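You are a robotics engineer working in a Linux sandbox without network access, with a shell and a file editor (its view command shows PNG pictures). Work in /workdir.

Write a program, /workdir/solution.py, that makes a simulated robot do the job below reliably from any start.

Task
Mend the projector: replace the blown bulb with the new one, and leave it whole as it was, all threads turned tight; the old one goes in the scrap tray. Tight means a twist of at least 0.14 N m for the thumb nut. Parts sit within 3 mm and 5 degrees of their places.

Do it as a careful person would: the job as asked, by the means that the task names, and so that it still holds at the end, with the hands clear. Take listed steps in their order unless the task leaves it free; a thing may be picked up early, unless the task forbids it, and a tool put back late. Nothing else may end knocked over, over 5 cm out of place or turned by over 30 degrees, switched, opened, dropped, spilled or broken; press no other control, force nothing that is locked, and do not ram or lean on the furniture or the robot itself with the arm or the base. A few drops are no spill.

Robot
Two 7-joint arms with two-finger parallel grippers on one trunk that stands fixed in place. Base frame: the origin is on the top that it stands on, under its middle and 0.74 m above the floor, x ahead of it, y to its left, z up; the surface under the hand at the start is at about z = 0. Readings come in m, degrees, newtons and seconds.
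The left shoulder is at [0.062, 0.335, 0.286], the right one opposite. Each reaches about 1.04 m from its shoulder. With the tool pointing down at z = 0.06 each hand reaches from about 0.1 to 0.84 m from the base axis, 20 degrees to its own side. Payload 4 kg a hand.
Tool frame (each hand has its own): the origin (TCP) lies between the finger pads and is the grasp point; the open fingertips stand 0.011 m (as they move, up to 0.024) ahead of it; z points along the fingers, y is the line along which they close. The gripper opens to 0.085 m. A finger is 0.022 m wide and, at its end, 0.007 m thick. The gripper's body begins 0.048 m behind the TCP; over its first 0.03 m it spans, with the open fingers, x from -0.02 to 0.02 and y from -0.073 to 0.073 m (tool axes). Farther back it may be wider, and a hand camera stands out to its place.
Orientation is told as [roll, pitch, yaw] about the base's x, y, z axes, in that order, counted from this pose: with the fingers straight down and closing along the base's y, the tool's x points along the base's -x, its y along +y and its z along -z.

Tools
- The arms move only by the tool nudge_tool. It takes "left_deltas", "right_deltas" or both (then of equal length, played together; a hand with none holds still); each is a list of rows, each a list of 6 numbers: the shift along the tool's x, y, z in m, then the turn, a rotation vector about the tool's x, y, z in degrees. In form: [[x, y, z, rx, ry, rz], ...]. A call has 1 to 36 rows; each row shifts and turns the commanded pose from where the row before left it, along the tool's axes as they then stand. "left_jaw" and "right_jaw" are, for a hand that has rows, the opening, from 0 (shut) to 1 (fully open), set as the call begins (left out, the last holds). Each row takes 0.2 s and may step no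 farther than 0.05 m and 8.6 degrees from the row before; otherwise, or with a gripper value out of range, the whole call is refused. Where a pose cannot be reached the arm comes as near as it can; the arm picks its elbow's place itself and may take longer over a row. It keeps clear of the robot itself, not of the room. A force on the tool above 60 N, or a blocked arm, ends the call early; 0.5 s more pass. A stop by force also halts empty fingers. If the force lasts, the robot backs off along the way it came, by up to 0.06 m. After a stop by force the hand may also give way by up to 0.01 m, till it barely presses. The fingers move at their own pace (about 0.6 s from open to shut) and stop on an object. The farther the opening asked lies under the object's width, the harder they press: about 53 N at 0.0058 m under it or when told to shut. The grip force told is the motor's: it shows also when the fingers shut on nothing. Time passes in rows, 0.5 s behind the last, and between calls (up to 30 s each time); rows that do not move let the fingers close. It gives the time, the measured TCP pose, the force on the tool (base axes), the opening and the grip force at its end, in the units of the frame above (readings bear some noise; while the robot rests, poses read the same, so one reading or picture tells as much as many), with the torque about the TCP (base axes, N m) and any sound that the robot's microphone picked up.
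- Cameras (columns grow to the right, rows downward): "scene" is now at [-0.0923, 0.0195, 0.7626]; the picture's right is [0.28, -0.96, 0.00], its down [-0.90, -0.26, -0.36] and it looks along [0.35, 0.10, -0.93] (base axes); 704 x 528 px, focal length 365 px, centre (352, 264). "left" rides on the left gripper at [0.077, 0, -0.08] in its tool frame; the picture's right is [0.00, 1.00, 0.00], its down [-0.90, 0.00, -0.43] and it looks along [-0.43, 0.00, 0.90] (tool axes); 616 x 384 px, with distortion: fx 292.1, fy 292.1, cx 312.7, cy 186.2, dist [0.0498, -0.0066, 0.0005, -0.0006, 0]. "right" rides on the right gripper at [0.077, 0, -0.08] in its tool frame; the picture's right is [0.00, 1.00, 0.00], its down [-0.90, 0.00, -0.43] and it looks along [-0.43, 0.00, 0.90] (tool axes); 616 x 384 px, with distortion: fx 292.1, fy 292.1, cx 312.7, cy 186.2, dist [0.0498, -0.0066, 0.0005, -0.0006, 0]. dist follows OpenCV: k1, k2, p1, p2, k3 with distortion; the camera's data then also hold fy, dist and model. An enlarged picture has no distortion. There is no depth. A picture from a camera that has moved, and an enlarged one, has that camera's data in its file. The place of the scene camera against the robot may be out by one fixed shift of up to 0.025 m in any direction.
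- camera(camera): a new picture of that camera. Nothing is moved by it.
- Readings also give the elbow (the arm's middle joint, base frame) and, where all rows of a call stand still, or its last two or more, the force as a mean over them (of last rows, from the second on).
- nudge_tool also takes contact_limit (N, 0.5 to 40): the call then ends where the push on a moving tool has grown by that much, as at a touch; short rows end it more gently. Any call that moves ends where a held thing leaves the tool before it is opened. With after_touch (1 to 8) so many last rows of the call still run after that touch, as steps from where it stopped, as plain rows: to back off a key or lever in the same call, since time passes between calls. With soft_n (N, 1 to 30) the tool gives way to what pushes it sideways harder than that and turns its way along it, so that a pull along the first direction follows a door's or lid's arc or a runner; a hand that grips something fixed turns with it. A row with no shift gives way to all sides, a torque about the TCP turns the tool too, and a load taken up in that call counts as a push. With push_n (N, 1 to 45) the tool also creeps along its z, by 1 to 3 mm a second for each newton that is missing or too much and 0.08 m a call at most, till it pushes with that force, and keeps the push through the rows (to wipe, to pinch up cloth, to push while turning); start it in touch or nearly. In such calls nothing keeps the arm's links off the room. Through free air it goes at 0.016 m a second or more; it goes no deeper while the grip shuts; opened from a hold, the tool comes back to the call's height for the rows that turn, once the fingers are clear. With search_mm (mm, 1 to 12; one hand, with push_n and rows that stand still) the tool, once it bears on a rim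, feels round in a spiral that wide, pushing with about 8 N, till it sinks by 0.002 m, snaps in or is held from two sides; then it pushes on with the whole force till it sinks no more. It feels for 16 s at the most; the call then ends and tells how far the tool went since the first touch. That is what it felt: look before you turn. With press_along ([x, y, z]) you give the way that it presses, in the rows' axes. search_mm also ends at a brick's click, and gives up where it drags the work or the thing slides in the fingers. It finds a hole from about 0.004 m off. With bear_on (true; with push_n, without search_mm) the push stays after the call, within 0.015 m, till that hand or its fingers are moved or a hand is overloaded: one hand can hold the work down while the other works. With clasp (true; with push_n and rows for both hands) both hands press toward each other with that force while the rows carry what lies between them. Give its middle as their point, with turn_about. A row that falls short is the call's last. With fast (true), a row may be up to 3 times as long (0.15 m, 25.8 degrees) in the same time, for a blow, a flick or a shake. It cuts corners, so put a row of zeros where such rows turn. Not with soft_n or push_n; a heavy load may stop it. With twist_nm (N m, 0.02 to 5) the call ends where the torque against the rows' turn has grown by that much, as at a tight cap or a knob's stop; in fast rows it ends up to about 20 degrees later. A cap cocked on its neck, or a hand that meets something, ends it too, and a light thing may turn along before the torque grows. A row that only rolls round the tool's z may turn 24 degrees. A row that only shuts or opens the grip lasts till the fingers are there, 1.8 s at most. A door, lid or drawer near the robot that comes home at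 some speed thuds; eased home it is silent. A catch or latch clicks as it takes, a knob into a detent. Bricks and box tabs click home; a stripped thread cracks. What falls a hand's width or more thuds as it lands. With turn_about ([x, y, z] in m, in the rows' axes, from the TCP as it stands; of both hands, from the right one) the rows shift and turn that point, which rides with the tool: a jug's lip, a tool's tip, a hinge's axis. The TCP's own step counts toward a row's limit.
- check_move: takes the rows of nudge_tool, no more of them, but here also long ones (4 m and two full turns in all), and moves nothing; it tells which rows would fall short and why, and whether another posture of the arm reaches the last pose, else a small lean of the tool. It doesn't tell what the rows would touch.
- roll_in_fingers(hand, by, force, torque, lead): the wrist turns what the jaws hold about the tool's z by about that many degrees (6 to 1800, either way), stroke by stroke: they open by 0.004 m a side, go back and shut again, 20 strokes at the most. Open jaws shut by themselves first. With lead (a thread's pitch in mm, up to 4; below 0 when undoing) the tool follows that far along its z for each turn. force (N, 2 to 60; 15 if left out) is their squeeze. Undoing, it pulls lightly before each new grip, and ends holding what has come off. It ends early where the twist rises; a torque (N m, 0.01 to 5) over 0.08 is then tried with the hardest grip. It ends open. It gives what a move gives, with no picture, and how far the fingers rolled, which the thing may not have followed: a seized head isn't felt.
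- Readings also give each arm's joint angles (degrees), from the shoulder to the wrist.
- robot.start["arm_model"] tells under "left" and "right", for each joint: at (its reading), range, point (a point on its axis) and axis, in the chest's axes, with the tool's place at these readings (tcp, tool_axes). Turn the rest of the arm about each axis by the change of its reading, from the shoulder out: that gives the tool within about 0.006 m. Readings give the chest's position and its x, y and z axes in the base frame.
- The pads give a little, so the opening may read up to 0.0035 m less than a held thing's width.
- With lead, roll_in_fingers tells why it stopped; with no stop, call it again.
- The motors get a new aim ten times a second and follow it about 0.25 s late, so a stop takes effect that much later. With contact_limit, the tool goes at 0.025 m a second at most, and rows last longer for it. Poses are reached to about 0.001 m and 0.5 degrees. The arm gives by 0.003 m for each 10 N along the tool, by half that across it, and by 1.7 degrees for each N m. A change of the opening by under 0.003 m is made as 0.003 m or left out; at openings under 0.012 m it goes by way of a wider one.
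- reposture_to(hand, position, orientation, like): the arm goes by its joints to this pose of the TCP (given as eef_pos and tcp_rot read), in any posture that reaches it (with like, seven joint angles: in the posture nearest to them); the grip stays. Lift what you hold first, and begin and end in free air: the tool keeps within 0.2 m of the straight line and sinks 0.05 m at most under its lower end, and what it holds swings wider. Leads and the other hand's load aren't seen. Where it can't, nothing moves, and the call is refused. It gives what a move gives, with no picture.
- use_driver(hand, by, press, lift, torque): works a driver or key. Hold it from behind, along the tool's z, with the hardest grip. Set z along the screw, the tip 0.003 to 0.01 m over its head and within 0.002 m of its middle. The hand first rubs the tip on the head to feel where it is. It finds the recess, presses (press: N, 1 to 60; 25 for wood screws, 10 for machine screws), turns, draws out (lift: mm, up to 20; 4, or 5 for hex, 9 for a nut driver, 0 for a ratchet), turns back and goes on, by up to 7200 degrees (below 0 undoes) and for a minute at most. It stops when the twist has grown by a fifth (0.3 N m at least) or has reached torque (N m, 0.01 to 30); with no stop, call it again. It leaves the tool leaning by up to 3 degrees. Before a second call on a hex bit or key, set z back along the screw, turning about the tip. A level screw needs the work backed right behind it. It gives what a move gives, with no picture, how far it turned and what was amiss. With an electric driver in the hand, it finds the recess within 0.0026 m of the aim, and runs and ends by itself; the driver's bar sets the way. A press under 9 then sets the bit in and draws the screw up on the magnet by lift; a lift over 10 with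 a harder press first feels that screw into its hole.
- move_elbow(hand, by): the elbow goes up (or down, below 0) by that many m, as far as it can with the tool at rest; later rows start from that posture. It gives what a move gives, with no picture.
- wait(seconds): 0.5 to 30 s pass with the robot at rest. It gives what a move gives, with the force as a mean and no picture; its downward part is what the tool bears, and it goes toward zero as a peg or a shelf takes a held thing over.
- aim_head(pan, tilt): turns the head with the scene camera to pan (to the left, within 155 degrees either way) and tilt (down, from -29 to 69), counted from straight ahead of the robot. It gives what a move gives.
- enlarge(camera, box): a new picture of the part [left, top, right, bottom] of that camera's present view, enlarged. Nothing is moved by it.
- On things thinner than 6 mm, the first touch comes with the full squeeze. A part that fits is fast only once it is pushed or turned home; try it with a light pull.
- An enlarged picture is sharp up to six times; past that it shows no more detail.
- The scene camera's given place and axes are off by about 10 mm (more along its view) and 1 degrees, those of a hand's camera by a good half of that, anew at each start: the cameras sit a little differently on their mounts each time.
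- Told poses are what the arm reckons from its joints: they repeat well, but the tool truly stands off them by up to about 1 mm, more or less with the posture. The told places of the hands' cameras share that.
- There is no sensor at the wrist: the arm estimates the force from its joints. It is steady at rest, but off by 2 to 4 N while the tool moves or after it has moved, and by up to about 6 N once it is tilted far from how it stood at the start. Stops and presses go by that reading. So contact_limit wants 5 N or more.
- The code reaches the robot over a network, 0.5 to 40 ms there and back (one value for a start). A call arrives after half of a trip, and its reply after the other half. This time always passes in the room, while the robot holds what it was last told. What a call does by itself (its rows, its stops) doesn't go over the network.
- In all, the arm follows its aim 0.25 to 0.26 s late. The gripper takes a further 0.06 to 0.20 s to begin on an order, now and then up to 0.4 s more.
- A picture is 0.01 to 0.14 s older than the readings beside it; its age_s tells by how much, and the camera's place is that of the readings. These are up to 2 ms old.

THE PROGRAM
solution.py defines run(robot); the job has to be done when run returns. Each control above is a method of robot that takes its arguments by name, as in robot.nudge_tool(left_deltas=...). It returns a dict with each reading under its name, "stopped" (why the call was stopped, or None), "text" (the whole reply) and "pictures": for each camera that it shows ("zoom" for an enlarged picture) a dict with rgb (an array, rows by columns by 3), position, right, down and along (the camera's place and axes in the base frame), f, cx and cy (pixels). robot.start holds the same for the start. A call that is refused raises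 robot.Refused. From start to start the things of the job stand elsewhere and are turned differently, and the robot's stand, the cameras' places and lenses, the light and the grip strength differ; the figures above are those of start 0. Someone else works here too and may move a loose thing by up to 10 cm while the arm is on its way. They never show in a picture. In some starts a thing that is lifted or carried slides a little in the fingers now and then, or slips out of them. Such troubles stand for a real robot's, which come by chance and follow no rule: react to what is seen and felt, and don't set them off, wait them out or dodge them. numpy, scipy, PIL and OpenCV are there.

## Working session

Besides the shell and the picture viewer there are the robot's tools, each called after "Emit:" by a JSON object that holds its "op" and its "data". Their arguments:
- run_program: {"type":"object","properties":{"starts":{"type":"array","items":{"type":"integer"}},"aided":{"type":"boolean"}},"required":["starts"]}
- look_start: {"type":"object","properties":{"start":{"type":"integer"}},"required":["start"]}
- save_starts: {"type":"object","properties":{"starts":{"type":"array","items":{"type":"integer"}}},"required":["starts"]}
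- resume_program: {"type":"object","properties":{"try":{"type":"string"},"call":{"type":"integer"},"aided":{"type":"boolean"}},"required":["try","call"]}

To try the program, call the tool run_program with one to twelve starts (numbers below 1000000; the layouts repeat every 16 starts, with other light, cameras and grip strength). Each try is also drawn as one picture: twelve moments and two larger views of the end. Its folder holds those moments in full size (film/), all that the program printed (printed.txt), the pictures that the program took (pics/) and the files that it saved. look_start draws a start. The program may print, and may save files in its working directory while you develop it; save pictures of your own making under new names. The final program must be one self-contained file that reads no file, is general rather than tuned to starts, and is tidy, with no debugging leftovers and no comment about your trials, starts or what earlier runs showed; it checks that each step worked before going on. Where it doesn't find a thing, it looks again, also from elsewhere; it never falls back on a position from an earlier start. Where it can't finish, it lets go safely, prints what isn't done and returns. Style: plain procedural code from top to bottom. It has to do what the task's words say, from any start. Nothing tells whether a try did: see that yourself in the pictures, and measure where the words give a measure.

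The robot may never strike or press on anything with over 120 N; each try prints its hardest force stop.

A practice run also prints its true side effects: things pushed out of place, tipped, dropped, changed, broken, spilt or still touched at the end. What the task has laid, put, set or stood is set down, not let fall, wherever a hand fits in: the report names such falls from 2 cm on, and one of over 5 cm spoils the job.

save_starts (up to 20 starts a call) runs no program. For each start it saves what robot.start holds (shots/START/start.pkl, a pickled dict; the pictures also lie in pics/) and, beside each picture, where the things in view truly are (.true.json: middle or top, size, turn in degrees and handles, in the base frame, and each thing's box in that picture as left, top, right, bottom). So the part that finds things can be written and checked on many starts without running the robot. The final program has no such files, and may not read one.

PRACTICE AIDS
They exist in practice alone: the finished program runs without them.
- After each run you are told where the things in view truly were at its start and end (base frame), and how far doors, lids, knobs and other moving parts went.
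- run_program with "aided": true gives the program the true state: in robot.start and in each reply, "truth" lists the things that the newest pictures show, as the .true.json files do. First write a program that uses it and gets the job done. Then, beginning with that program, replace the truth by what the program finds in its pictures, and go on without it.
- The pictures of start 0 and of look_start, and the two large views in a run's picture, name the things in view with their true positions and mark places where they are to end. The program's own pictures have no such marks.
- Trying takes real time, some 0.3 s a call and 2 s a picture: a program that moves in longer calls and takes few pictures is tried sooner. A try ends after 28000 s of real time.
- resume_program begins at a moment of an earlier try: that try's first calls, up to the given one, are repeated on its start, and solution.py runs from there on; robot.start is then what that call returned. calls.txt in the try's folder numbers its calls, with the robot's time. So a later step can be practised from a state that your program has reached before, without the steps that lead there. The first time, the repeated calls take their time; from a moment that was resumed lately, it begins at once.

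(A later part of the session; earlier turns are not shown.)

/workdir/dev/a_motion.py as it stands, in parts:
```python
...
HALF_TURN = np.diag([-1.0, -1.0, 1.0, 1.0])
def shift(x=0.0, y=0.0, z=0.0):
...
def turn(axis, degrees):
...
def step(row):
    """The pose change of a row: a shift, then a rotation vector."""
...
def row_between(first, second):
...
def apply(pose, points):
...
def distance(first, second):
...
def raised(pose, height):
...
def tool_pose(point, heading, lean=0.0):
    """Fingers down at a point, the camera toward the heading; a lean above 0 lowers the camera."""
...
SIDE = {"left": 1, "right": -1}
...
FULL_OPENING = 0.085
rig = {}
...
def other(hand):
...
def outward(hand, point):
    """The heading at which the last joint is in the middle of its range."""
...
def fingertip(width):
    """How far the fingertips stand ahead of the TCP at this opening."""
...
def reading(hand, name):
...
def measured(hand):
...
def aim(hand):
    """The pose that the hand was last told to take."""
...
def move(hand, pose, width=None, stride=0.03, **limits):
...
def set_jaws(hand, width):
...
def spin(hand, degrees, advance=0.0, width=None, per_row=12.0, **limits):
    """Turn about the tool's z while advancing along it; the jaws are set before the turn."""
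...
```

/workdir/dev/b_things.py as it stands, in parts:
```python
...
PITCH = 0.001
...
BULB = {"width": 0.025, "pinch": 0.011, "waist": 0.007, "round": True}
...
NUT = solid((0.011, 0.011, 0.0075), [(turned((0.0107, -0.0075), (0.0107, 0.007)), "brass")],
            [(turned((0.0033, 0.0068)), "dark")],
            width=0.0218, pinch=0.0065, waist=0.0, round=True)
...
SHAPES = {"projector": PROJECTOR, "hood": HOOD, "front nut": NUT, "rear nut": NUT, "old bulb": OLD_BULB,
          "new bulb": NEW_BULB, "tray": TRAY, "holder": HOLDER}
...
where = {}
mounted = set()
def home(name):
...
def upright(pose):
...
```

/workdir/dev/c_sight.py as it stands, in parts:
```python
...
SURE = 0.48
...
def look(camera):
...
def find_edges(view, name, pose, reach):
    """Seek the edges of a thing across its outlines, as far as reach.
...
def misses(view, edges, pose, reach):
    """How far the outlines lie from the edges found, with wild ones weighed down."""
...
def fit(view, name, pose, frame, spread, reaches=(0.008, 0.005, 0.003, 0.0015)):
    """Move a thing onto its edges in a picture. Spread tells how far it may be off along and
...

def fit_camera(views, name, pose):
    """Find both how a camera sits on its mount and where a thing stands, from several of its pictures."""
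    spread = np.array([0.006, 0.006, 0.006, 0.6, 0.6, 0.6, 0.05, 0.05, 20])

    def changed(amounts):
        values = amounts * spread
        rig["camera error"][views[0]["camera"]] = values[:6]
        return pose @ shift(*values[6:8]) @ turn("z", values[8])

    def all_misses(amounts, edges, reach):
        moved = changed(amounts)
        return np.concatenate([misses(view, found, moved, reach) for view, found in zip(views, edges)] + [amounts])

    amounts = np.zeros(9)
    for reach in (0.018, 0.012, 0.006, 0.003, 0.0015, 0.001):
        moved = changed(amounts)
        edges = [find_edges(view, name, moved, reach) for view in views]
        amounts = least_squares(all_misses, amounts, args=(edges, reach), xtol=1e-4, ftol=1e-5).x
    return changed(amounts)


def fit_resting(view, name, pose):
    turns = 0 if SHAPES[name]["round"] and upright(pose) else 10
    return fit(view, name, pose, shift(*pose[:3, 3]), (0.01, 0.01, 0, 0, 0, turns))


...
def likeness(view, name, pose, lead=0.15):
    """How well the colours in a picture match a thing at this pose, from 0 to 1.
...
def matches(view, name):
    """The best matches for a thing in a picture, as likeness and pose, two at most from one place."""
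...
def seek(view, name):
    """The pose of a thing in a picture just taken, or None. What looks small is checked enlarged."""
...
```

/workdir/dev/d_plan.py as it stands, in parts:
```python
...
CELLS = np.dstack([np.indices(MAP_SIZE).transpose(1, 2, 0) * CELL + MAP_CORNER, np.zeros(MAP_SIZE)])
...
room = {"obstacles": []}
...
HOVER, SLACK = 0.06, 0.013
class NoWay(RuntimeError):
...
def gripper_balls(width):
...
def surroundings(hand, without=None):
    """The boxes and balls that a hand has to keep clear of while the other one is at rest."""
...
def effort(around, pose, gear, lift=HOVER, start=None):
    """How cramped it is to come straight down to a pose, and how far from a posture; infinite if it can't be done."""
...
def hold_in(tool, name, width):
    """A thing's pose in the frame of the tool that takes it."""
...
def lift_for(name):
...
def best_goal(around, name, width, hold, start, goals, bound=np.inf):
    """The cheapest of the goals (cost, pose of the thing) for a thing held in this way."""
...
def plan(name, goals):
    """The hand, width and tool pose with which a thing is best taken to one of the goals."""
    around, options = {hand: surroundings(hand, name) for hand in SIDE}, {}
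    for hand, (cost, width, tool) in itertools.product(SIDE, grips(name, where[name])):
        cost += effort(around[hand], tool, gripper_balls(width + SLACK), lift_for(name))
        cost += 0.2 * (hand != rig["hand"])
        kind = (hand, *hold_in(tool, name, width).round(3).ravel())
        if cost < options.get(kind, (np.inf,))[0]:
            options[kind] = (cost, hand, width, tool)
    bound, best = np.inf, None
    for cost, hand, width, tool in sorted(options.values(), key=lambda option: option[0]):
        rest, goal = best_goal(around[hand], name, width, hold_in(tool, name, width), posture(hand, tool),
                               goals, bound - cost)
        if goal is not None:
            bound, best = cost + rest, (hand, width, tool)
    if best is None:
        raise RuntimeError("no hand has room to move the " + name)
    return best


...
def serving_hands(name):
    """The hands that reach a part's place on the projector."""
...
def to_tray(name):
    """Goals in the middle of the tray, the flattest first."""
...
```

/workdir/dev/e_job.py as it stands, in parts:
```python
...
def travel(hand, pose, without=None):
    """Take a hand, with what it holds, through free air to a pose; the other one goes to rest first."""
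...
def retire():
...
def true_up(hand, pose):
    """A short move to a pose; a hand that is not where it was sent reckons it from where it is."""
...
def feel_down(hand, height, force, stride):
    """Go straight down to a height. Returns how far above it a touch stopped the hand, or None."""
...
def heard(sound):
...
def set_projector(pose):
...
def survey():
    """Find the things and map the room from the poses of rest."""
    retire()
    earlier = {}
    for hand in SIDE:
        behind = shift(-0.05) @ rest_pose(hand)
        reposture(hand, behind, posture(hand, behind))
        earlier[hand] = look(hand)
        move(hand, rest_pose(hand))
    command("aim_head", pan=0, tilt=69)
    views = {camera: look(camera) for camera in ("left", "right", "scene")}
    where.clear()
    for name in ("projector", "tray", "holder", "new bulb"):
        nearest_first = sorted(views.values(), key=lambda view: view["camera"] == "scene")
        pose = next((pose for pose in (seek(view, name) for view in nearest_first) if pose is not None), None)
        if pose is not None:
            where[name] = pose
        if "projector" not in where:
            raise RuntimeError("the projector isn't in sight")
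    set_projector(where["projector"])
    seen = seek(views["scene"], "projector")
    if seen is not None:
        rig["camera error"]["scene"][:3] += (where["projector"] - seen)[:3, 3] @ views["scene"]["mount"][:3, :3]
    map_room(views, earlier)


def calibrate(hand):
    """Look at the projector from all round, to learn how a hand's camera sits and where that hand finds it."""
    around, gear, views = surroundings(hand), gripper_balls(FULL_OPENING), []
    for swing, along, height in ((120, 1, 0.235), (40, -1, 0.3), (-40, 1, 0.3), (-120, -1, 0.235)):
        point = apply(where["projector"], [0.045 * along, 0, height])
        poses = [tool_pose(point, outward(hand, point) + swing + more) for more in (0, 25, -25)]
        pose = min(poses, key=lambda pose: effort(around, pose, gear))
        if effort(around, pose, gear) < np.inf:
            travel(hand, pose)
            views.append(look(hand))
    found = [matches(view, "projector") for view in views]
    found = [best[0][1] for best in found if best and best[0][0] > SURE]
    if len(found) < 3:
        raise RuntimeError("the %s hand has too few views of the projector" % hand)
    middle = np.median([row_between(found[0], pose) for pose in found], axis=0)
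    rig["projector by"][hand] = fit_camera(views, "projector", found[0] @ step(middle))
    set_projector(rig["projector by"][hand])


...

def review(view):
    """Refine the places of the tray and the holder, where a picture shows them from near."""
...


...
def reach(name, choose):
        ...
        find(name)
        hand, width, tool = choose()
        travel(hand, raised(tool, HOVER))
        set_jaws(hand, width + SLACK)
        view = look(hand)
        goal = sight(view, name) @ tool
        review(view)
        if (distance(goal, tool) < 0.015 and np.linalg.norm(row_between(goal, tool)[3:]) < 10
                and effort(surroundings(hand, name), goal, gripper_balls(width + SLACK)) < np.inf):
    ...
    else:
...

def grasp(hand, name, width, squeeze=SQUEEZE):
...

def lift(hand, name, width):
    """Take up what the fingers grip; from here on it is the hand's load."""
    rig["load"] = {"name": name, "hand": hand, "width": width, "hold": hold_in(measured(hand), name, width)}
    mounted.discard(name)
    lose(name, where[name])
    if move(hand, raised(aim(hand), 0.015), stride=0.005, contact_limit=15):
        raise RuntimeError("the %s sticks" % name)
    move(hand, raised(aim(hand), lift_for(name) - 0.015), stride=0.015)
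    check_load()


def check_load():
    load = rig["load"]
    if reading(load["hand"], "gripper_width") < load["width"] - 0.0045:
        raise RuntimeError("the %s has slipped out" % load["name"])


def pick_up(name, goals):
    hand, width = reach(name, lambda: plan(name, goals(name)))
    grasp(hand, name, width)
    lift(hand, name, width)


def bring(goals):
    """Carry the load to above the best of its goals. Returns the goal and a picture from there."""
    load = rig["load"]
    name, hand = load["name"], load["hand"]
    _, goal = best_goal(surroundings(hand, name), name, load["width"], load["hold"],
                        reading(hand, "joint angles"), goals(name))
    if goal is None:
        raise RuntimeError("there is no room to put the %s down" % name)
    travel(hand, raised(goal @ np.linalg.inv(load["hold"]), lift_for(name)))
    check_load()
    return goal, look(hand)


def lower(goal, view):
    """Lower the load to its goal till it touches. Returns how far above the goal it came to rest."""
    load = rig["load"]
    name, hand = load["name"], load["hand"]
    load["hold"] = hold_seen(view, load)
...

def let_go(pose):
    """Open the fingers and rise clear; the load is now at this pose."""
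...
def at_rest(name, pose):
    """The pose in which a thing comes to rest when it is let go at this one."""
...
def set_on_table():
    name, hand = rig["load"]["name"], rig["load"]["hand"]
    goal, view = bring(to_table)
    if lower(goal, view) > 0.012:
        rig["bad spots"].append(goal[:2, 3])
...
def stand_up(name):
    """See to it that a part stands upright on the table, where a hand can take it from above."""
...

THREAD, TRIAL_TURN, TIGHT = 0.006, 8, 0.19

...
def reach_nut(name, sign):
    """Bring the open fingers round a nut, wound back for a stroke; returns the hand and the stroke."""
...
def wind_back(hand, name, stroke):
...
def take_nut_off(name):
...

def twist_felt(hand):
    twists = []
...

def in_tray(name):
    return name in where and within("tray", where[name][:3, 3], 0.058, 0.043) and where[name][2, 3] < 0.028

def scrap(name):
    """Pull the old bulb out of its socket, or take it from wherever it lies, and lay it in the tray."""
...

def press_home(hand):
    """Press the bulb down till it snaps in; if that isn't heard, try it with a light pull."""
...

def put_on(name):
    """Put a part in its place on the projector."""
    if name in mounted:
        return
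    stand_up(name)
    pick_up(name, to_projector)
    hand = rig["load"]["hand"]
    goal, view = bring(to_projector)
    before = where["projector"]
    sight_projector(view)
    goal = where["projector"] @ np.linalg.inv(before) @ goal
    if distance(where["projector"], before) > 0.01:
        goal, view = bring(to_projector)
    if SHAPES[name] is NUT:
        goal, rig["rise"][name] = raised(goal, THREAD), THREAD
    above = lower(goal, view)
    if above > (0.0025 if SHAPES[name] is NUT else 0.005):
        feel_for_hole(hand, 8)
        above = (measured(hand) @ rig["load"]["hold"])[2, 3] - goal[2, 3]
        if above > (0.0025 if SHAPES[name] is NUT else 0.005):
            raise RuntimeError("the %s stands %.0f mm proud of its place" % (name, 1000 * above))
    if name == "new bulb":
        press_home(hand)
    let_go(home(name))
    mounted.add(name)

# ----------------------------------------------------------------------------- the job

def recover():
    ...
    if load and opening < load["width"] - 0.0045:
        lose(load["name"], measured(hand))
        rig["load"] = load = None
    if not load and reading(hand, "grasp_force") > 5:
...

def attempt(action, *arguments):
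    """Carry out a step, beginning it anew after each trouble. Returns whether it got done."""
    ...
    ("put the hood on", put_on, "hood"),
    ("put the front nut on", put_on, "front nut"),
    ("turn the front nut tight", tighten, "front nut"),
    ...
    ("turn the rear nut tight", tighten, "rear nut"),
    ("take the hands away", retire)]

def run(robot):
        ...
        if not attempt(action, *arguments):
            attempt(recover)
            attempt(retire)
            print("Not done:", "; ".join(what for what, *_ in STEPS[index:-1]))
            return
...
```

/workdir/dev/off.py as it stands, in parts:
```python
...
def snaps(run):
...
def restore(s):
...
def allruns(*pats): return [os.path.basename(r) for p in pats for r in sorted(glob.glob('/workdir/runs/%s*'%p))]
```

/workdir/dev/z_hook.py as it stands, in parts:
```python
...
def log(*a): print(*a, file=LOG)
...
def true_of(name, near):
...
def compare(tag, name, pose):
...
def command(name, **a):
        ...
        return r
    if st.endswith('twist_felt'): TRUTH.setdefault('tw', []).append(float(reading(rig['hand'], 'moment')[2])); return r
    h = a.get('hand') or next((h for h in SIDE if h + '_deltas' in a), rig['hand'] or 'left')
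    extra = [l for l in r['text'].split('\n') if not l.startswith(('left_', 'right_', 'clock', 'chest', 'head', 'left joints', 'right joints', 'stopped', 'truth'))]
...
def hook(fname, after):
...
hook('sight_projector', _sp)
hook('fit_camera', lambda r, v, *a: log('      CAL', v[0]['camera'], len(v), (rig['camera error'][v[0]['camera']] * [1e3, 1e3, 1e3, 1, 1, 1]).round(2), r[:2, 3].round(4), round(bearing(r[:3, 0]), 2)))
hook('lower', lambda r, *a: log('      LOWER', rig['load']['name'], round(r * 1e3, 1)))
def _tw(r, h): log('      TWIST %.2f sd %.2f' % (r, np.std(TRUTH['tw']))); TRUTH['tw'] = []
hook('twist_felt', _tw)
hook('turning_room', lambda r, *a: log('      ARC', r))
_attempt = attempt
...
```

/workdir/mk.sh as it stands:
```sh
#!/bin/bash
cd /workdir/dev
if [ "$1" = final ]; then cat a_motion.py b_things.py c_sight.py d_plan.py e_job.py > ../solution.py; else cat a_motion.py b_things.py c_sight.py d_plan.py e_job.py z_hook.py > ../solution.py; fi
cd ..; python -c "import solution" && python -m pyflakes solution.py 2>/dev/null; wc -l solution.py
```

```bash
cd /workdir && python - <<'E'
p='dev/c_sight.py'; s=open(p).read()
old=s[s.index('def fit_camera('):s.index('def fit_resting(')]
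new='''def fit_projector(views, pose, camera_too):
    """Find where the projector stands, and if asked how the camera sits on its mount, from several pictures."""
    camera = views[0]["camera"]
    known = rig["camera error"][camera]
    spread = np.r_[camera_too * np.array([0.006, 0.006, 0.006, 0.6, 0.6, 0.6]), 0.05, 0.05, 20]

    def changed(amounts):
        values = amounts * spread
        rig["camera error"][camera] = known + values[:6]
        return pose @ shift(*values[6:8]) @ turn("z", values[8])

    def all_misses(amounts, edges, reach):
        moved = changed(amounts)
        return np.concatenate([misses(view, found, moved, reach) for view, found in zip(views, edges)] + [amounts])

    amounts = np.zeros(9)
    for reach in (0.018, 0.012, 0.006, 0.003, 0.0015, 0.001)[0 if camera_too else 2:]:
        moved = changed(amounts)
        edges = [find_edges(view, "projector", moved, reach) for view in views]
        amounts = least_squares(all_misses, amounts, args=(edges, reach), xtol=1e-4, ftol=1e-5).x
    return changed(amounts)


'''
s=s.replace(old,new); open(p,'w').write(s)

p='dev/e_job.py'; s=open(p).read()
def swap(a,b,new):
    global s
    i=s.index(a); j=s.index(b,i+1); s=s[:i]+new+s[j:]
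swap('    for name in ("projector", "tray", "holder", "new bulb"):','    set_projector(where["projector"])','''    for name in ("projector", "tray", "holder", "new bulb"):
        found = [(view, seek(view, name)) for view in views.values()]
        found = [(likeness(view, name, pose) - (view["camera"] == "scene"), pose)
                 for view, pose in found if pose is not None]
        if found:
            where[name] = max(found, key=lambda match: match[0])[1]
        elif name == "projector":
            raise RuntimeError("the projector isn't in sight")
''')
swap('def calibrate(hand):','def review(','''def circle_projector(hand):
    """Pictures of the projector from all round."""
    around, gear, views = surroundings(hand), gripper_balls(FULL_OPENING), []
    for swing, along, height in ((120, 1, 0.235), (40, -1, 0.3), (-40, 1, 0.3), (-120, -1, 0.235)):
        point = apply(where["projector"], [0.045 * along, 0, height])
        poses = [tool_pose(point, outward(hand, point) + swing + more) for more in (0, 25, -25)]
        pose = min(poses, key=lambda pose: effort(around, pose, gear))
        if effort(around, pose, gear) < np.inf:
            travel(hand, pose)
            set_jaws(hand, FULL_OPENING)
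            views.append(look(hand))
    if not views:
        raise RuntimeError("the %s hand has no room above the projector" % hand)
    return views


def calibrate(hand):
    """Learn how a hand's camera sits on its mount, and where that hand finds the projector."""
    views = circle_projector(hand)
    found = [matches(view, "projector") for view in views]
    found = [best[0][1] for best in found if best and best[0][0] > SURE]
    if len(found) < 3:
        raise RuntimeError("the %s hand has too few views of the projector" % hand)
    middle = np.median([row_between(found[0], pose) for pose in found], axis=0)
    rig["projector by"][hand] = fit_projector(views, found[0] @ step(middle), camera_too=True)
    set_projector(rig["projector by"][hand])


def move_projector(pose):
    change = pose @ np.linalg.inv(where["projector"])
    rig["projector by"] = {hand: change @ seen for hand, seen in rig["projector by"].items()}
    set_projector(pose)


def sight_projector(view):
    """Follow the projector if a picture shows that it has been moved."""
    before = where["projector"]
    pose = fit(view, "projector", before, before, (0.005, 0.005, 0, 0, 0, 2))
    if likeness(view, "projector", pose) < SURE / 2:
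        pose = seek(view, "projector")
    if pose is None:
        pose = seek(look("scene"), "projector")
    if pose is not None and np.abs(row_between(before, pose) / [0.002, 0.002, 1, 1, 1, 2]).max() > 1:
        move_projector(pose)


def measure_projector():
    """Take the projector's place afresh and closely, as pulling and pressing may have shifted it."""
    views = circle_projector(rig["hand"] or serving_hands("hood")[0])
    sight_projector(views[-1])
    move_projector(fit_projector(views, where["projector"], camera_too=False))


def look_down_on(spot):
    """A picture from straight above a spot, or None if no hand has room there."""
    point, around = np.r_[spot[:2], 0.25], {hand: surroundings(hand) for hand in SIDE}
    cost, hand, heading = min(
        (effort(around[hand], tool_pose(point, heading), gripper_balls(FULL_OPENING), 0) + (hand != rig["hand"]),
         hand, heading) for hand in SIDE for heading in range(0, 360, 30))
    if cost > 6:
        return None
    travel(hand, tool_pose(point, heading))
    set_jaws(hand, FULL_OPENING)
    return look(hand)


def viewpoints(near):
    """Fresh pictures from ever more places, beginning near a point."""
    if rig["hand"]:
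        yield look(rig["hand"])
    yield look_down_on(near)
    yield look("scene")
    yield look(other(rig["hand"] or "left"))
    spots = CELLS[5::20, 10::20][room["free"][5::20, 10::20] > 0]
    yield from map(look_down_on, sorted(spots, key=lambda spot: np.linalg.norm(spot[:2] - near[:2])))
    retire()
    for pan in (60, 130, -130, -60, 0):
        command("aim_head", pan=pan, tilt=69)
        yield look("scene")


def find(name):
    """Search for a thing whose place isn't known."""
    if name in where:
        return
    for view in filter(None, viewpoints(rig["last seen"].get(name, where["projector"])[:3, 3])):
        pose = seek(view, name)
        if pose is not None:
            where[name] = pose
            return
    rig["false leads"].pop(name, None)
    raise RuntimeError("the %s can't be found" % name)


def lose(name):
    mounted.discard(name)
    if name in where:
        rig["last seen"][name] = where.pop(name)


def doubt(name):
    """Give up a thing's place; a place that has been given up twice is ruled out."""
    rig["false leads"].setdefault(name, []).append(where[name])
    lose(name)


def sight(view, name):
    """Take a thing's place afresh from a near picture. Returns how it has moved."""
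    before = where[name]
    if name in mounted:
        sight_projector(view)
        if SHAPES[name] is NUT and likeness(view, name, raised(home(name), rig["rise"][name])) < SURE / 3:
            lose(name)
            raise RuntimeError("the %s isn't on its post" % name)
        return where[name] @ np.linalg.inv(before)
    pose = fit_resting(view, name, before)
    expected = likeness(view, name, pose, lead=0) + (0.15 if distance(pose, before) < 0.006 else 0.05)
    score, pose = max([(expected, pose)] + matches(view, name), key=lambda match: match[0])
    if score < SURE:
        doubt(name)
        raise RuntimeError("the %s isn't where it was" % name)
    if not SHAPES[name]["round"] and pose[:3, 0] @ before[:3, 0] < 0:
        pose = pose @ HALF_TURN
    elif SHAPES[name]["round"] and upright(pose) and upright(before):
        pose = shift(*(pose - before)[:3, 3]) @ before
    where[name] = pose
    return pose @ np.linalg.inv(before)


''')
swap('def lift(hand','def let_go(','''def lift(hand, name, width):
    """Take up what the fingers grip; from here on it is the hand's load."""
    start, pose, was_mounted = aim(hand), where[name], name in mounted
    rig["load"] = {"name": name, "hand": hand, "width": width, "hold": hold_in(measured(hand), name, width)}
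    lose(name)
    if move(hand, raised(start, lift_for(name)), stride=0.005, contact_limit=15):
        move(hand, start, stride=0.005, contact_limit=15)
        let_go(pose)
        if was_mounted:
            mounted.add(name)
        raise RuntimeError("the %s sticks" % name)
    watch_load()


def watch_load():
    """Check that the load is still there, and see how far it has slid down in the fingers."""
    load = rig["load"]
    name, hand = load["name"], load["hand"]
    if reading(hand, "gripper_width") < load["width"] - 0.0045:
        raise RuntimeError("the %s has slipped out" % name)
    if name == "old bulb":
        return
    view, tool = look(hand), measured(hand)
    slid = [raised(tool @ load["hold"], -slide) for slide in np.arange(-0.002, SHAPES[name]["half"][2], 0.002)]
    pose = max(slid, key=lambda pose: likeness(view, name, pose, lead=0))
    if name == "hood":
        pose = fit(view, name, pose, pose, (0.003, 0.001, 0.006, 0.5, 3, 0.5))
    else:
        pose = fit(view, name, pose, shift(*pose[:3, 3]), (0, 0, 0.003, 0, 0, 0), (0.003, 0.0015))
    load["hold"] = np.linalg.inv(tool) @ pose


def pick_up(name, goals):
    hand, width = reach(name, lambda: plan(name, goals(name)))
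    grasp(hand, name, width)
    lift(hand, name, width)


def bring(goals):
    """Carry the load to above the best of its goals, and return that goal."""
    load = rig["load"]
    name, hand = load["name"], load["hand"]
    _, goal = best_goal(surroundings(hand, name), name, load["width"], load["hold"],
                        reading(hand, "joint angles"), goals(name))
    if goal is None:
        raise RuntimeError("there is no room to put the %s down" % name)
    travel(hand, raised(goal @ np.linalg.inv(load["hold"]), lift_for(name)))
    return goal


def lower(goal):
    """Lower the load to its goal till it touches. Returns how far above the goal it came to rest."""
    watch_load()
    load = rig["load"]
    hand, tool = load["hand"], goal @ np.linalg.inv(load["hold"])
    for height, force, stride in ((0.015, 8, 0.005), (-0.008, 6, 0.002)):
        above = aim(hand)[2, 3] - tool[2, 3]
        if above > height:
            true_up(hand, raised(tool, above))
            if feel_down(hand, tool[2, 3] + height, force, stride) is not None:
                break
    watch_load()
    return (measured(hand) @ load["hold"])[2, 3] - goal[2, 3]


''')
s=s.replace('''        hand, width, tool = choose()
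''','''        try:
            hand, width, tool = choose()
        except NoWay:
            if name not in mounted:
                doubt(name)
            raise
''')
s=s.replace('''    goal, view = bring(to_table)
    if lower(goal, view) > 0.012:''','''    goal = bring(to_table)
    if lower(goal) > 0.012:''')
s=s.replace("THREAD, TRIAL_TURN, TIGHT = 0.006, 8, 0.19","THREAD, TIGHT = 0.006, 0.3")
swap('def twist_felt(','def in_tray(','''def pull_tight(hand, name):
    """Turn a nut on by a short stroke. Returns whether it withstood the twist that makes it tight."""
    start = aim(hand)
    reply = command("roll_in_fingers", hand=hand, by=40, force=25, torque=TIGHT, lead=1000 * PITCH)
    rig["aim"][hand] = measured(hand)
    set_jaws(hand, NUT["width"] + 0.009)
    true_up(hand, start)
    return "torque asked" in (reply["stopped"] or "")


def seated(hand, name):
    """Feel with the fingertips whether the top of a nut is as low as it should be."""
    top = home(name)[2, 3] + NUT["half"][2] + fingertip(0.013)
    move(hand, raised(aim(hand), top + 0.012 - aim(hand)[2, 3]), stride=0.015)
    set_jaws(hand, 0.013)
    feel_down(hand, top - 0.005, 6, 0.002)
    above = measured(hand)[2, 3] - top
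    move(hand, raised(aim(hand), HOVER), stride=0.015)
    return abs(above) < 0.003


def tighten(name):
    """Run a nut down with a soft grip, then pull it tight. Returns whether it sits tight on the hood."""
    hand, stroke = reach_nut(name, 1)
    turned_by = (THREAD - rig["rise"][name]) / PITCH * 360
    while turned_by < 4000:
        grasp(hand, name, NUT["width"], squeeze=0.004)
        rise = max(rig["rise"][name] - stroke / 360 * PITCH, 0)
        move(hand, raised(aim(hand), -0.001))
        spin(hand, stroke, advance=rig["rise"][name] - rise)
        rig["rise"][name], turned_by = rise, turned_by + stroke
        wind_back(hand, name, stroke)
        if turned_by > 2400 and pull_tight(hand, name) and pull_tight(hand, name):
            return seated(hand, name)
    move(hand, raised(aim(hand), HOVER), stride=0.015)
    return False


def screw_on(name):
    put_on(name)
    if not tighten(name):
        take_nut_off(name)
        raise RuntimeError("the %s didn't run down its thread" % name)


# ----------------------------------------------------------------------------- the hood and the bulbs


''')
swap('def scrap(name):','def press_home(','''def pull_out(hand, name):
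    """Pull at a bulb, a little harder each time, till its socket lets go."""
    start, unloaded = aim(hand), reading(hand, "wrist_force")[2]
    hold = hold_in(measured(hand), name, BULB["width"])
    for height in np.arange(0.004, 0.033, 0.004):
        move(hand, raised(start, height), stride=0.002)
        if heard("pop") or (height > 0.01 and unloaded - reading(hand, "wrist_force")[2] < 7):
            mounted.discard(name)
            where[name] = measured(hand) @ hold
            return
    move(hand, start, stride=0.002)
    raise RuntimeError("the %s sticks in its socket" % name)


def scrap(name):
    """See to it that the old bulb, from its socket or from wherever it lies, comes to lie in the tray."""
    for _ in range(4):
        find("tray")
        view = look_down_on(where["tray"][:3, 3])
        if view:
            sight(view, "tray")
        if name not in mounted:
            lose(name)
        find(name)
        if in_tray(name):
            return
        hand, width = reach(name, lambda: plan(name, to_tray(name)))
        grasp(hand, name, width, squeeze=width)
        if distance(where[name], home(name)) < 0.01:
            pull_out(hand, name)
        lift(hand, name, width)
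        goal = bring(to_tray)
        moved = sight(look(hand), "tray") @ goal
        if lower(moved if distance(moved, goal) < 0.012 else bring(to_tray)) > 0.02:
            raise RuntimeError("the %s met something above the tray" % name)
        let_go(at_rest(name, moved))
    raise RuntimeError("the %s doesn't stay in the tray" % name)


def feel_for_hole(goal):
    """Feel about with the load till it sinks in. Returns the goal, shifted to where it then is."""
    hand = rig["load"]["hand"]
    down = aim(hand)[:3, :3].T @ [0, 0, -1]
    command("nudge_tool", **{hand + "_deltas": [[0.0] * 6]}, push_n=8, search_mm=4,
            press_along=down.round(3).tolist())
    rig["aim"][hand] = measured(hand)
    return shift(*(measured(hand) @ rig["load"]["hold"] - goal)[:2, 3]) @ goal


''')
swap('def put_on(name):','# ----------------------------------------------------------------------------- the job','''def put_on(name):
    """Put a part in its place on the projector."""
    if name in mounted:
        return
    stand_up(name)
    measure_projector()
    pick_up(name, to_projector)
    goal = bring(to_projector)
    if SHAPES[name] is NUT:
        goal, rig["rise"][name] = raised(goal, THREAD), THREAD
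    allowed, above = 0.006 if name == "new bulb" else 0.003, lower(goal)
    for _ in range(3):
        if above > allowed:
            goal = feel_for_hole(goal)
            above = lower(goal)
    if not -0.005 < above < allowed:
        raise RuntimeError("the %s stands %.0f mm off its place" % (name, 1000 * above))
    if name == "new bulb":
        press_home(rig["load"]["hand"])
    let_go(home(name))
    mounted.add(name)


''')
s=s.replace('''        lose(load["name"], measured(hand))
        rig["load"] = load = None''','''        rig["last seen"][load["name"]] = measured(hand)
        rig["load"] = load = None''')
s=s.replace('''def attempt(action''','''def let_go_here():
    """Lower a load that can't be taken anywhere onto what is under it."""
    if rig["load"]:
        hand = rig["load"]["hand"]
        feel_down(hand, 0.0, 8, 0.005)
        let_go(measured(hand) @ rig["load"]["hold"])


def attempt(action''')
swap('    ("put the front nut on"','    ("take the hands away"','''    ("screw the front nut tight", screw_on, "front nut"),
    ("screw the rear nut tight", screw_on, "rear nut"),
    ("see that the old bulb is still in the tray", scrap, "old bulb"),
''')
s=s.replace('''            attempt(recover)
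            attempt(retire)
''','''            if not attempt(recover):
                attempt(let_go_here)
            attempt(retire)
''')
open(p,'w').write(s)
p='dev/d_plan.py'; s=open(p).read()
s=s.replace('raise RuntimeError("no hand has room to move the " + name)','raise NoWay("no hand has room to move the " + name)')
open(p,'w').write(s)

p='dev/z_hook.py'; s=open(p).read()
s=s.replace("hook('fit_camera', lambda r, v, *a:","hook('fit_projector', lambda r, v, *a, **k:")
s=s.replace("""def _tw(r, h): log('      TWIST %.2f sd %.2f' % (r, np.std(TRUTH['tw']))); TRUTH['tw'] = []
hook('twist_felt', _tw)
""","""hook('watch_load', lambda r: compare('watched', rig['load']['name'], measured(rig['load']['hand']) @ rig['load']['hold']) if rig['load']['name'] != 'old bulb' else None)
_seated = seated
def seated(hand, name):
    look(hand); a = true_of(name, home(name)[:3, 3])
    if a and PROBE:
        start = aim(hand); set_jaws(hand, 0); spin(hand, 40, per_row=8); set_jaws(hand, 0.031); look(hand); b = true_of(name, home(name)[:3, 3]); rig['aim'][hand] = measured(hand); move(hand, start)
        log('      PROBE nut turned further by', (a['yaw'] - b['yaw'] + 180) % 360 - 180, 'z', a['centre'][2])
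    return _seated(hand, name)
PROBE = True
""")
s=s.replace("    if st.endswith('twist_felt'): TRUTH.setdefault('tw', []).append(float(reading(rig['hand'], 'moment')[2])); return r\n","")
open(p,'w').write(s)
E
./mk.sh
cat > dev/t26.py <<'E'
for f in ('a_motion','b_things','c_sight','d_plan','e_job','off'): exec(open('/workdir/dev/'+f+'.py').read())
out={}
for run in allruns(*sys.argv[1:]):
    for s in snaps(run):
        L=s['rig']['load']
        if not L or L['name']=='old bulb' or not s['truth'] or s['camera']!=L['hand']: continue
        v=restore(s); look=lambda h:v; T=measured(L['hand']); a=T@L['hold']; t=true_of(s,L['name'],a[:3,3])
        if not t: continue
        watch_load(); b=T@rig['load']['hold']
        out.setdefault(L['name'].split()[-1],[]).append(np.r_[t['centre'][2]-a[2,3],np.array(t['centre'])-b[:3,3]]*1e3)
for k,a in out.items():
    a=np.array(a); print(k,len(a),'slide max %.1f'%-a[:,0].min(),'z err mean %.1f sd %.1f'%(a[:,3].mean(),a[:,3].std()),'worst',a[np.argsort(-abs(a[:,3]))[:4],3].round(1),'xy rms',np.sqrt((a[:,1:3]**2).mean(0)).round(1))
E
python dev/t26.py 018
```

```text
1785 solution.py
bulb 29 slide max 5.5 z err mean -0.8 sd 2.2 worst [-7.2 -5.7 -4.7 -2.9] xy rms [1. 1.]
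nut 34 slide max 1.9 z err mean -0.1 sd 1.0 worst [ 3.9  1.8 -1.6 -1.2] xy rms [0.7 0.6]
hood 34 slide max 14.0 z err mean -0.1 sd 0.4 worst [-0.9  0.8 -0.8  0.7] xy rms [0.8 0.8]
```

```bash
cd /workdir && cat >> dev/t26.py <<'E'
E
sed -i 's/^        out.setdefault(L/        e=(np.array(t["centre"])-b[:3,3])*1e3\n        if abs(e[2])>1.7:\n            u=project(v,b[:3,3])[0].astype(int); im=overlay(v,L["name"],b,k=2); ims.append(cv2.copyMakeBorder(im,300,300,300,300,0)[2*u[1]+130:2*u[1]+470,2*u[0]+180:2*u[0]+420]); print(run,s["n"],s["stack"][:12],"before",((np.array(t["centre"])-a[:3,3])*1e3).round(1),"after",e.round(1),"lean %.0f"%np.degrees(np.arccos(-T[2,2])),t.get("tilt"))\n        out.setdefault(L/; s/^out={}/out={}; ims=[]/' dev/t26.py; echo "cv2.imwrite('/workdir/pics/a.png',tile(ims,8))" >> dev/t26.py; python dev/t26.py 018
```

```text
018_start48 27 stand_up>set before [ 0.5  1.1 -2.7] after [ 0.5  1.1 -4.7] lean 45 0
018_start49 29 stand_up>set before [-3.4 -0.7  0. ] after [-3.4 -0.7 -7.2] lean 60 1
018_start49 32 take_nut_off before [0.5 1.  0.7] after [0.5 1.  1.8] lean 0 0
018_start52 24 stand_up>set before [ 0.3  1.7 -0.4] after [ 0.3  1.7 -2.1] lean 0 90
018_start52 27 stand_up>set before [-1.  -0.7 -1.8] after [-1.  -0.7 -2.9] lean 60 0
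018_start59 29 stand_up>set before [-0.  -0.1  0. ] after [-0.  -0.1  1.7] lean 60 0
018_start60 43 recover>set_ before [-0.6 -0.2 -5. ] after [-0.6 -0.2  1.9] lean 0 0
018_start61 26 stand_up>set before [-0.  0.  1.] after [-0.   0.  -2.7] lean 60 4
018_start62 26 stand_up>set before [-0.7  0.2 -1.7] after [-0.7  0.2  1.9] lean 45 0
018_start63 25 stand_up>set before [-1.  -0.3  0.5] after [-1.  -0.3  1.8] lean 0 90
018_start63 28 stand_up>set before [ 0.8 -3.6  0.2] after [ 0.8 -3.6 -5.7] lean 60 2
018_start63 34 take_nut_off before [ 0.6 -1.2  0.8] after [ 0.6 -1.2  3.9] lean 0 0
bulb 29 slide max 5.5 z err mean -0.8 sd 2.2 worst [-7.2 -5.7 -4.7 -2.9] xy rms [1. 1.]
nut 34 slide max 1.9 z err mean -0.1 sd 1.0 worst [ 3.9  1.8 -1.6 -1.2] xy rms [0.7 0.6]
hood 34 slide max 14.0 z err mean -0.1 sd 0.4 worst [-0.9  0.8 -0.8  0.7] xy rms [0.8 0.8]
```

View /workdir/pics/a.png

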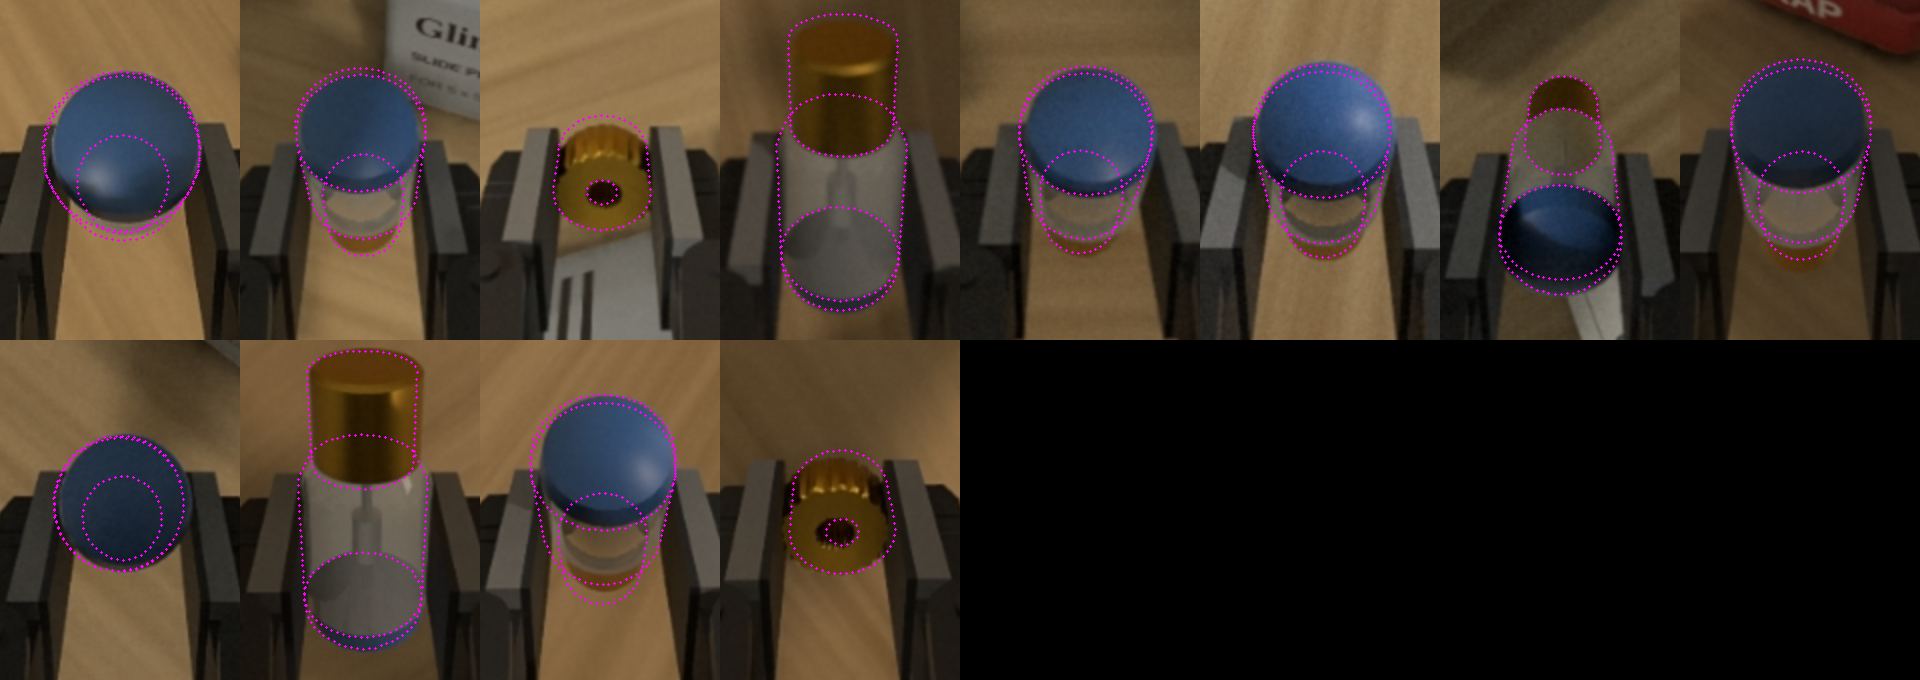

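```bash
cd /workdir && for n in "new bulb" "nut" "hood"; do echo -n "$n: "; for r in runs/018_*; do awk -v n="$n" '/=== STEP/{s=$3} /LOWER/ && s=="put_on" && index($0,n){printf "%s ",$NF}' $r/log.txt; echo -n "| "; done; echo; done; grep -h -A1 "feel_for_hole" runs/018_*/log.txt | grep feel_for | sed -E 's/ q\[[^]]*\]//' | cut -c1-260 | head -8
```

```text
new bulb: | 12.5 | 1.2 | 0.9 | 2.8 | | | 0.8 | 6.7 5.5 1.2 | 1.1 | | 1.1 | 
nut: | 0.0 1.6 | | -0.1 0.1 | | | | -0.4 -0.9 | 0.1 -0.5 | 0.0 0.0 | | 6.7 5.2 | 
hood: | 0.0 | 79.8 10.0 21.0 13.7 13.8 13.5 13.7 12.9 | 0.0 | 85.2 10.7 80.7 13.6 18.1 13.5 13.3 | | | 0.2 | 5.1 | 8.8 7.8 -0.1 | | 6.7 | 
 733.3 put_on>feel_for_hole r [150.8, 139.4, 131.6] [-0.5, 1.3, -89.1] F[-7, 6, 7] M-0.07 w24.8 g24  the right tool went since the first touch: [0.001, -0.0033, -0.0002]
 681.8 put_on>feel_for_hole r [150.3, -39.6, 200.2] [0.1, 1.2, -91.4] F[1, 1, -3] M0.15 w54.0 g27 STOP stopped in row 1 (right hand): it sank and bears again, or is held from two sides; the commanded pose is now t the right tool went since the first touch: [0.
 790.3 put_on>feel_for_hole r [153.8, -39.7, 163.0] [0.5, -0.6, -90.6] F[0, 2, 7] M0.04 w54.0 g28  the right tool went since the first touch: [0.0037, -0.0003, -0.0056]
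 788.0 put_on>feel_for_hole l [201.3, 185.8, 153.9] [-0.2, 1.0, 88.4] F[0, 0, -2] M0.09 w54.0 g37  the left tool went since the first touch: [0.0004, 0.001, -0.011]
 877.9 put_on>feel_for_hole l [202.2, 181.6, 199.3] [0.8, 0.1, 88.3] F[-1, -2, -3] M0.07 w54.0 g36 STOP stopped in row 1 (left hand): it sank and bears again, or is held from two sides; the commanded pose is now th the left tool went since the first touch: [-0
 633.7 put_on>feel_for_hole r [150.4, -44.5, 138.1] [-0.6, 1.3, -89.7] F[-1, 0, 2] M-0.01 w24.5 g24 STOP stopped in row 1 (right hand): it sank and bears again, or is held from two sides; the commanded pose is now t the right tool went since the first touch: [
 791.7 put_on>feel_for_hole l [148.9, -32.5, 152.0] [0.0, 15.9, 89.9] F[0, -1, 4] M0.11 w54.0 g39  the left tool went since the first touch: [-0.0016, 0.0007, -0.0009]
1050.7 put_on>feel_for_hole l [199.7, 183.5, 155.5] [-0.1, -0.3, 89.7] F[2, 2, 0] M0.20 w54.0 g30 STOP stopped in row 1 (left hand): it sank and bears again, or is held from two sides; the commanded pose is now th the left tool went since the first touch: [-0.
```

```bash
cd /workdir && python - <<'E'
p='dev/e_job.py'; s=open(p).read()
def swap(a,b,new):
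    global s
    i=s.index(a); j=s.index(b,i+1); s=s[:i]+new+s[j:]
swap('def watch_load(','def pick_up(','''def watch_load():
    """Check that the load is still there; of the hood, see how far it has slid down in the fingers."""
    load = rig["load"]
    name, hand = load["name"], load["hand"]
    if reading(hand, "gripper_width") < load["width"] - 0.0045:
        raise RuntimeError("the %s has slipped out" % name)
    if name == "hood":
        view, tool = look(hand), measured(hand)
        slid = [raised(tool @ load["hold"], -slide) for slide in np.arange(0, 0.034, 0.002)]
        pose = max(slid, key=lambda pose: likeness(view, name, pose))
        load["hold"] = np.linalg.inv(tool) @ fit(view, name, pose, pose, (0.003, 0.001, 0.006, 0.5, 3, 0.5))


''')
s=s.replace("if lower(goal) > 0.012:","if lower(goal) > 0.02:")
swap('def feel_for_hole(','def press_home(','''def feel_for_hole(goal, radius):
    """Feel about with the load for the way in. Returns the goal, shifted to where the load sank."""
    hand = rig["load"]["hand"]
    down, before = aim(hand)[:3, :3].T @ [0, 0, -1], measured(hand)[2, 3]
    command("nudge_tool", **{hand + "_deltas": [[0.0] * 6]}, push_n=8, search_mm=radius,
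            press_along=down.round(3).tolist())
    rig["aim"][hand] = measured(hand)
    if before - measured(hand)[2, 3] < 0.002:
        move(hand, raised(aim(hand), 0.003))
        return goal
    return shift(*(measured(hand) @ rig["load"]["hold"] - goal)[:2, 3]) @ goal


''')
s=s.replace('''    allowed, above = 0.006 if name == "new bulb" else 0.003, lower(goal)
    for _ in range(3):
        if above > allowed:
            goal = feel_for_hole(goal)''','''    allowed, above = 0.0095 if name == "new bulb" else 0.0035, lower(goal)
    for radius in (4, 4, 6):
        if above > allowed:
            goal = feel_for_hole(goal, radius)''')
open(p,'w').write(s)
p='dev/z_hook.py'; s=open(p).read()
s=s.replace("if rig['load']['name'] != 'old bulb' else None","if rig['load']['name'] == 'hood' else None")
open(p,'w').write(s)
E
./mk.sh; cat dev/t9.py | head -50 | cut -c1-200
```

```text
1783 solution.py
for f in ('a_motion','b_things','c_sight','d_plan','off'): exec(open(f'/workdir/dev/{f}.py').read())
V=int(os.environ.get('V',0))
R14={startno(r)%16:r for r in glob.glob('/workdir/runs/014_start*')}
SAME={8:9,11:1,14:1,15:3}
def fake_now(poses):
    now={}
    for h,p in poses.items():
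        now[h+'_eef_pos']=p[:3,3]; now[h+'_tcp_rot']=Rotation.from_matrix(p[:3,:3]@np.diag([-1.,1,-1])).as_euler('xyz',degrees=True)
        now[h+'_gripper_width']=.085; now[h+'_joint angles']=posture(h,p)
    rig['now']=now; rig['aim']=dict(poses)
def mapimg():
    im=np.zeros(MAP_SIZE+(3,),np.uint8); im[room['free']>0]=(90,140,190); im[room['obstacles'][1][1]==0]=(255,255,255); im[room['obstacles'][0][1]==0]=(128,128,128)
    return im
def desc(t): 
    return '(%.2f,%.2f) h%4.0f l%3.0f r%3.0f'%(t[0,3],t[1,3],bearing(np.cross(t[:3,1],[0,0,-1])),np.degrees(np.arcsin(-t[2,0])),np.degrees(np.arcsin(t[2,1])))
def setup(s):
    reset(); s0=SAME.get(s,s); where.update(true_world(s0)); rig.update({'failed postures':{h:[] for h in SIDE},'bad spots':[],'hand':None,'load':None})
    for n in mounted: where[n]=home(n)
    fake_now({h:rest_pose(h) for h in SIDE}); W=[loadview(p) for p in pics(R14[s0])[:5]]
    map_room(dict(zip(('scene','left','right'),W[2:])),{'left':W[0],'right':W[1]}); where.update(true_world(s))
def RT(*a):
    if os.environ.get('NR'): return [reading(a[0],'joint angles')]
    try: return route(*a)
    except RuntimeError as e: return None
def sim(name,goalf,verbose=True):
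    t=time.time(); goals=goalf(name); t1=time.time()
    try: hand,width,tool=plan(name,goals)
    except RuntimeError as e: print('   ',name,'FAIL',len(goals),where[name][:2,3]); return False
    hold=hold_in(tool,name,width)
    ar=surroundings(hand,name); c,goal=best_goal(ar,name,width,hold,posture(hand,tool),goals); gear=gripper_balls(width+SLACK)
    t2=goal@np.linalg.inv(hold); L=lift_for(name); t3=time.time()
    if hand!=rig['hand']: fake_now({h:rest_pose(h) for h in SIDE})
    r1=RT(hand,raised(tool,HOVER),gear,None)
    fake_now({hand:raised(tool,L),other(hand):rest_pose(other(hand))})
    rig['load']=True; r2=RT(hand,raised(t2,L),np.r_[gripper_balls(width),placed(hold,cover(SHAPES[name]['blocks'],.02))],name)
    rig['load']=None; fake_now({hand:raised(t2,L),other(hand):rest_pose(other(hand))})
    hz=lambda r:'NOROUTE' if r is None else '%d/%d/%.2f'%(len(r)-1,sum(strides(a,b) for a,b in zip(r,r[1:])),max(links(hand,q)[2][2,3] for q in r))
    if (verbose and V) or V>1 or r1 is None or r2 is None: print('    %-9s %-5s w%2.0f %s e%.2f -> %s e%.2f c%.1f tilt %3.0f n%d %s %s %.1f+%.1f+%.1fs'%(name,hand,width*1e3,desc(tool),effort(ar,tool,g
    where[name]=goal; mounted.discard(name); rig['hand']=hand
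    if goalf is to_projector: mounted.add(name)
    return True
if __name__=='__main__':
  ims=[]
  for s in range(16):
    if len(sys.argv)>1 and str(s) not in sys.argv[1:]: continue
    setup(s); print(s); im=cv2.resize(mapimg(),None,fx=3,fy=3,interpolation=0)
    for k in range(3):
        if not upright(where['new bulb']):
            px=(apply(where['new bulb'],box(*SHAPES['new bulb']['blocks'][0]))[:,1::-1]-MAP_CORNER[::-1])/CELL*3+1
            cv2.polylines(im,[cv2.convexHull(px.astype(np.int32))],True,(255,0,0),1)
```

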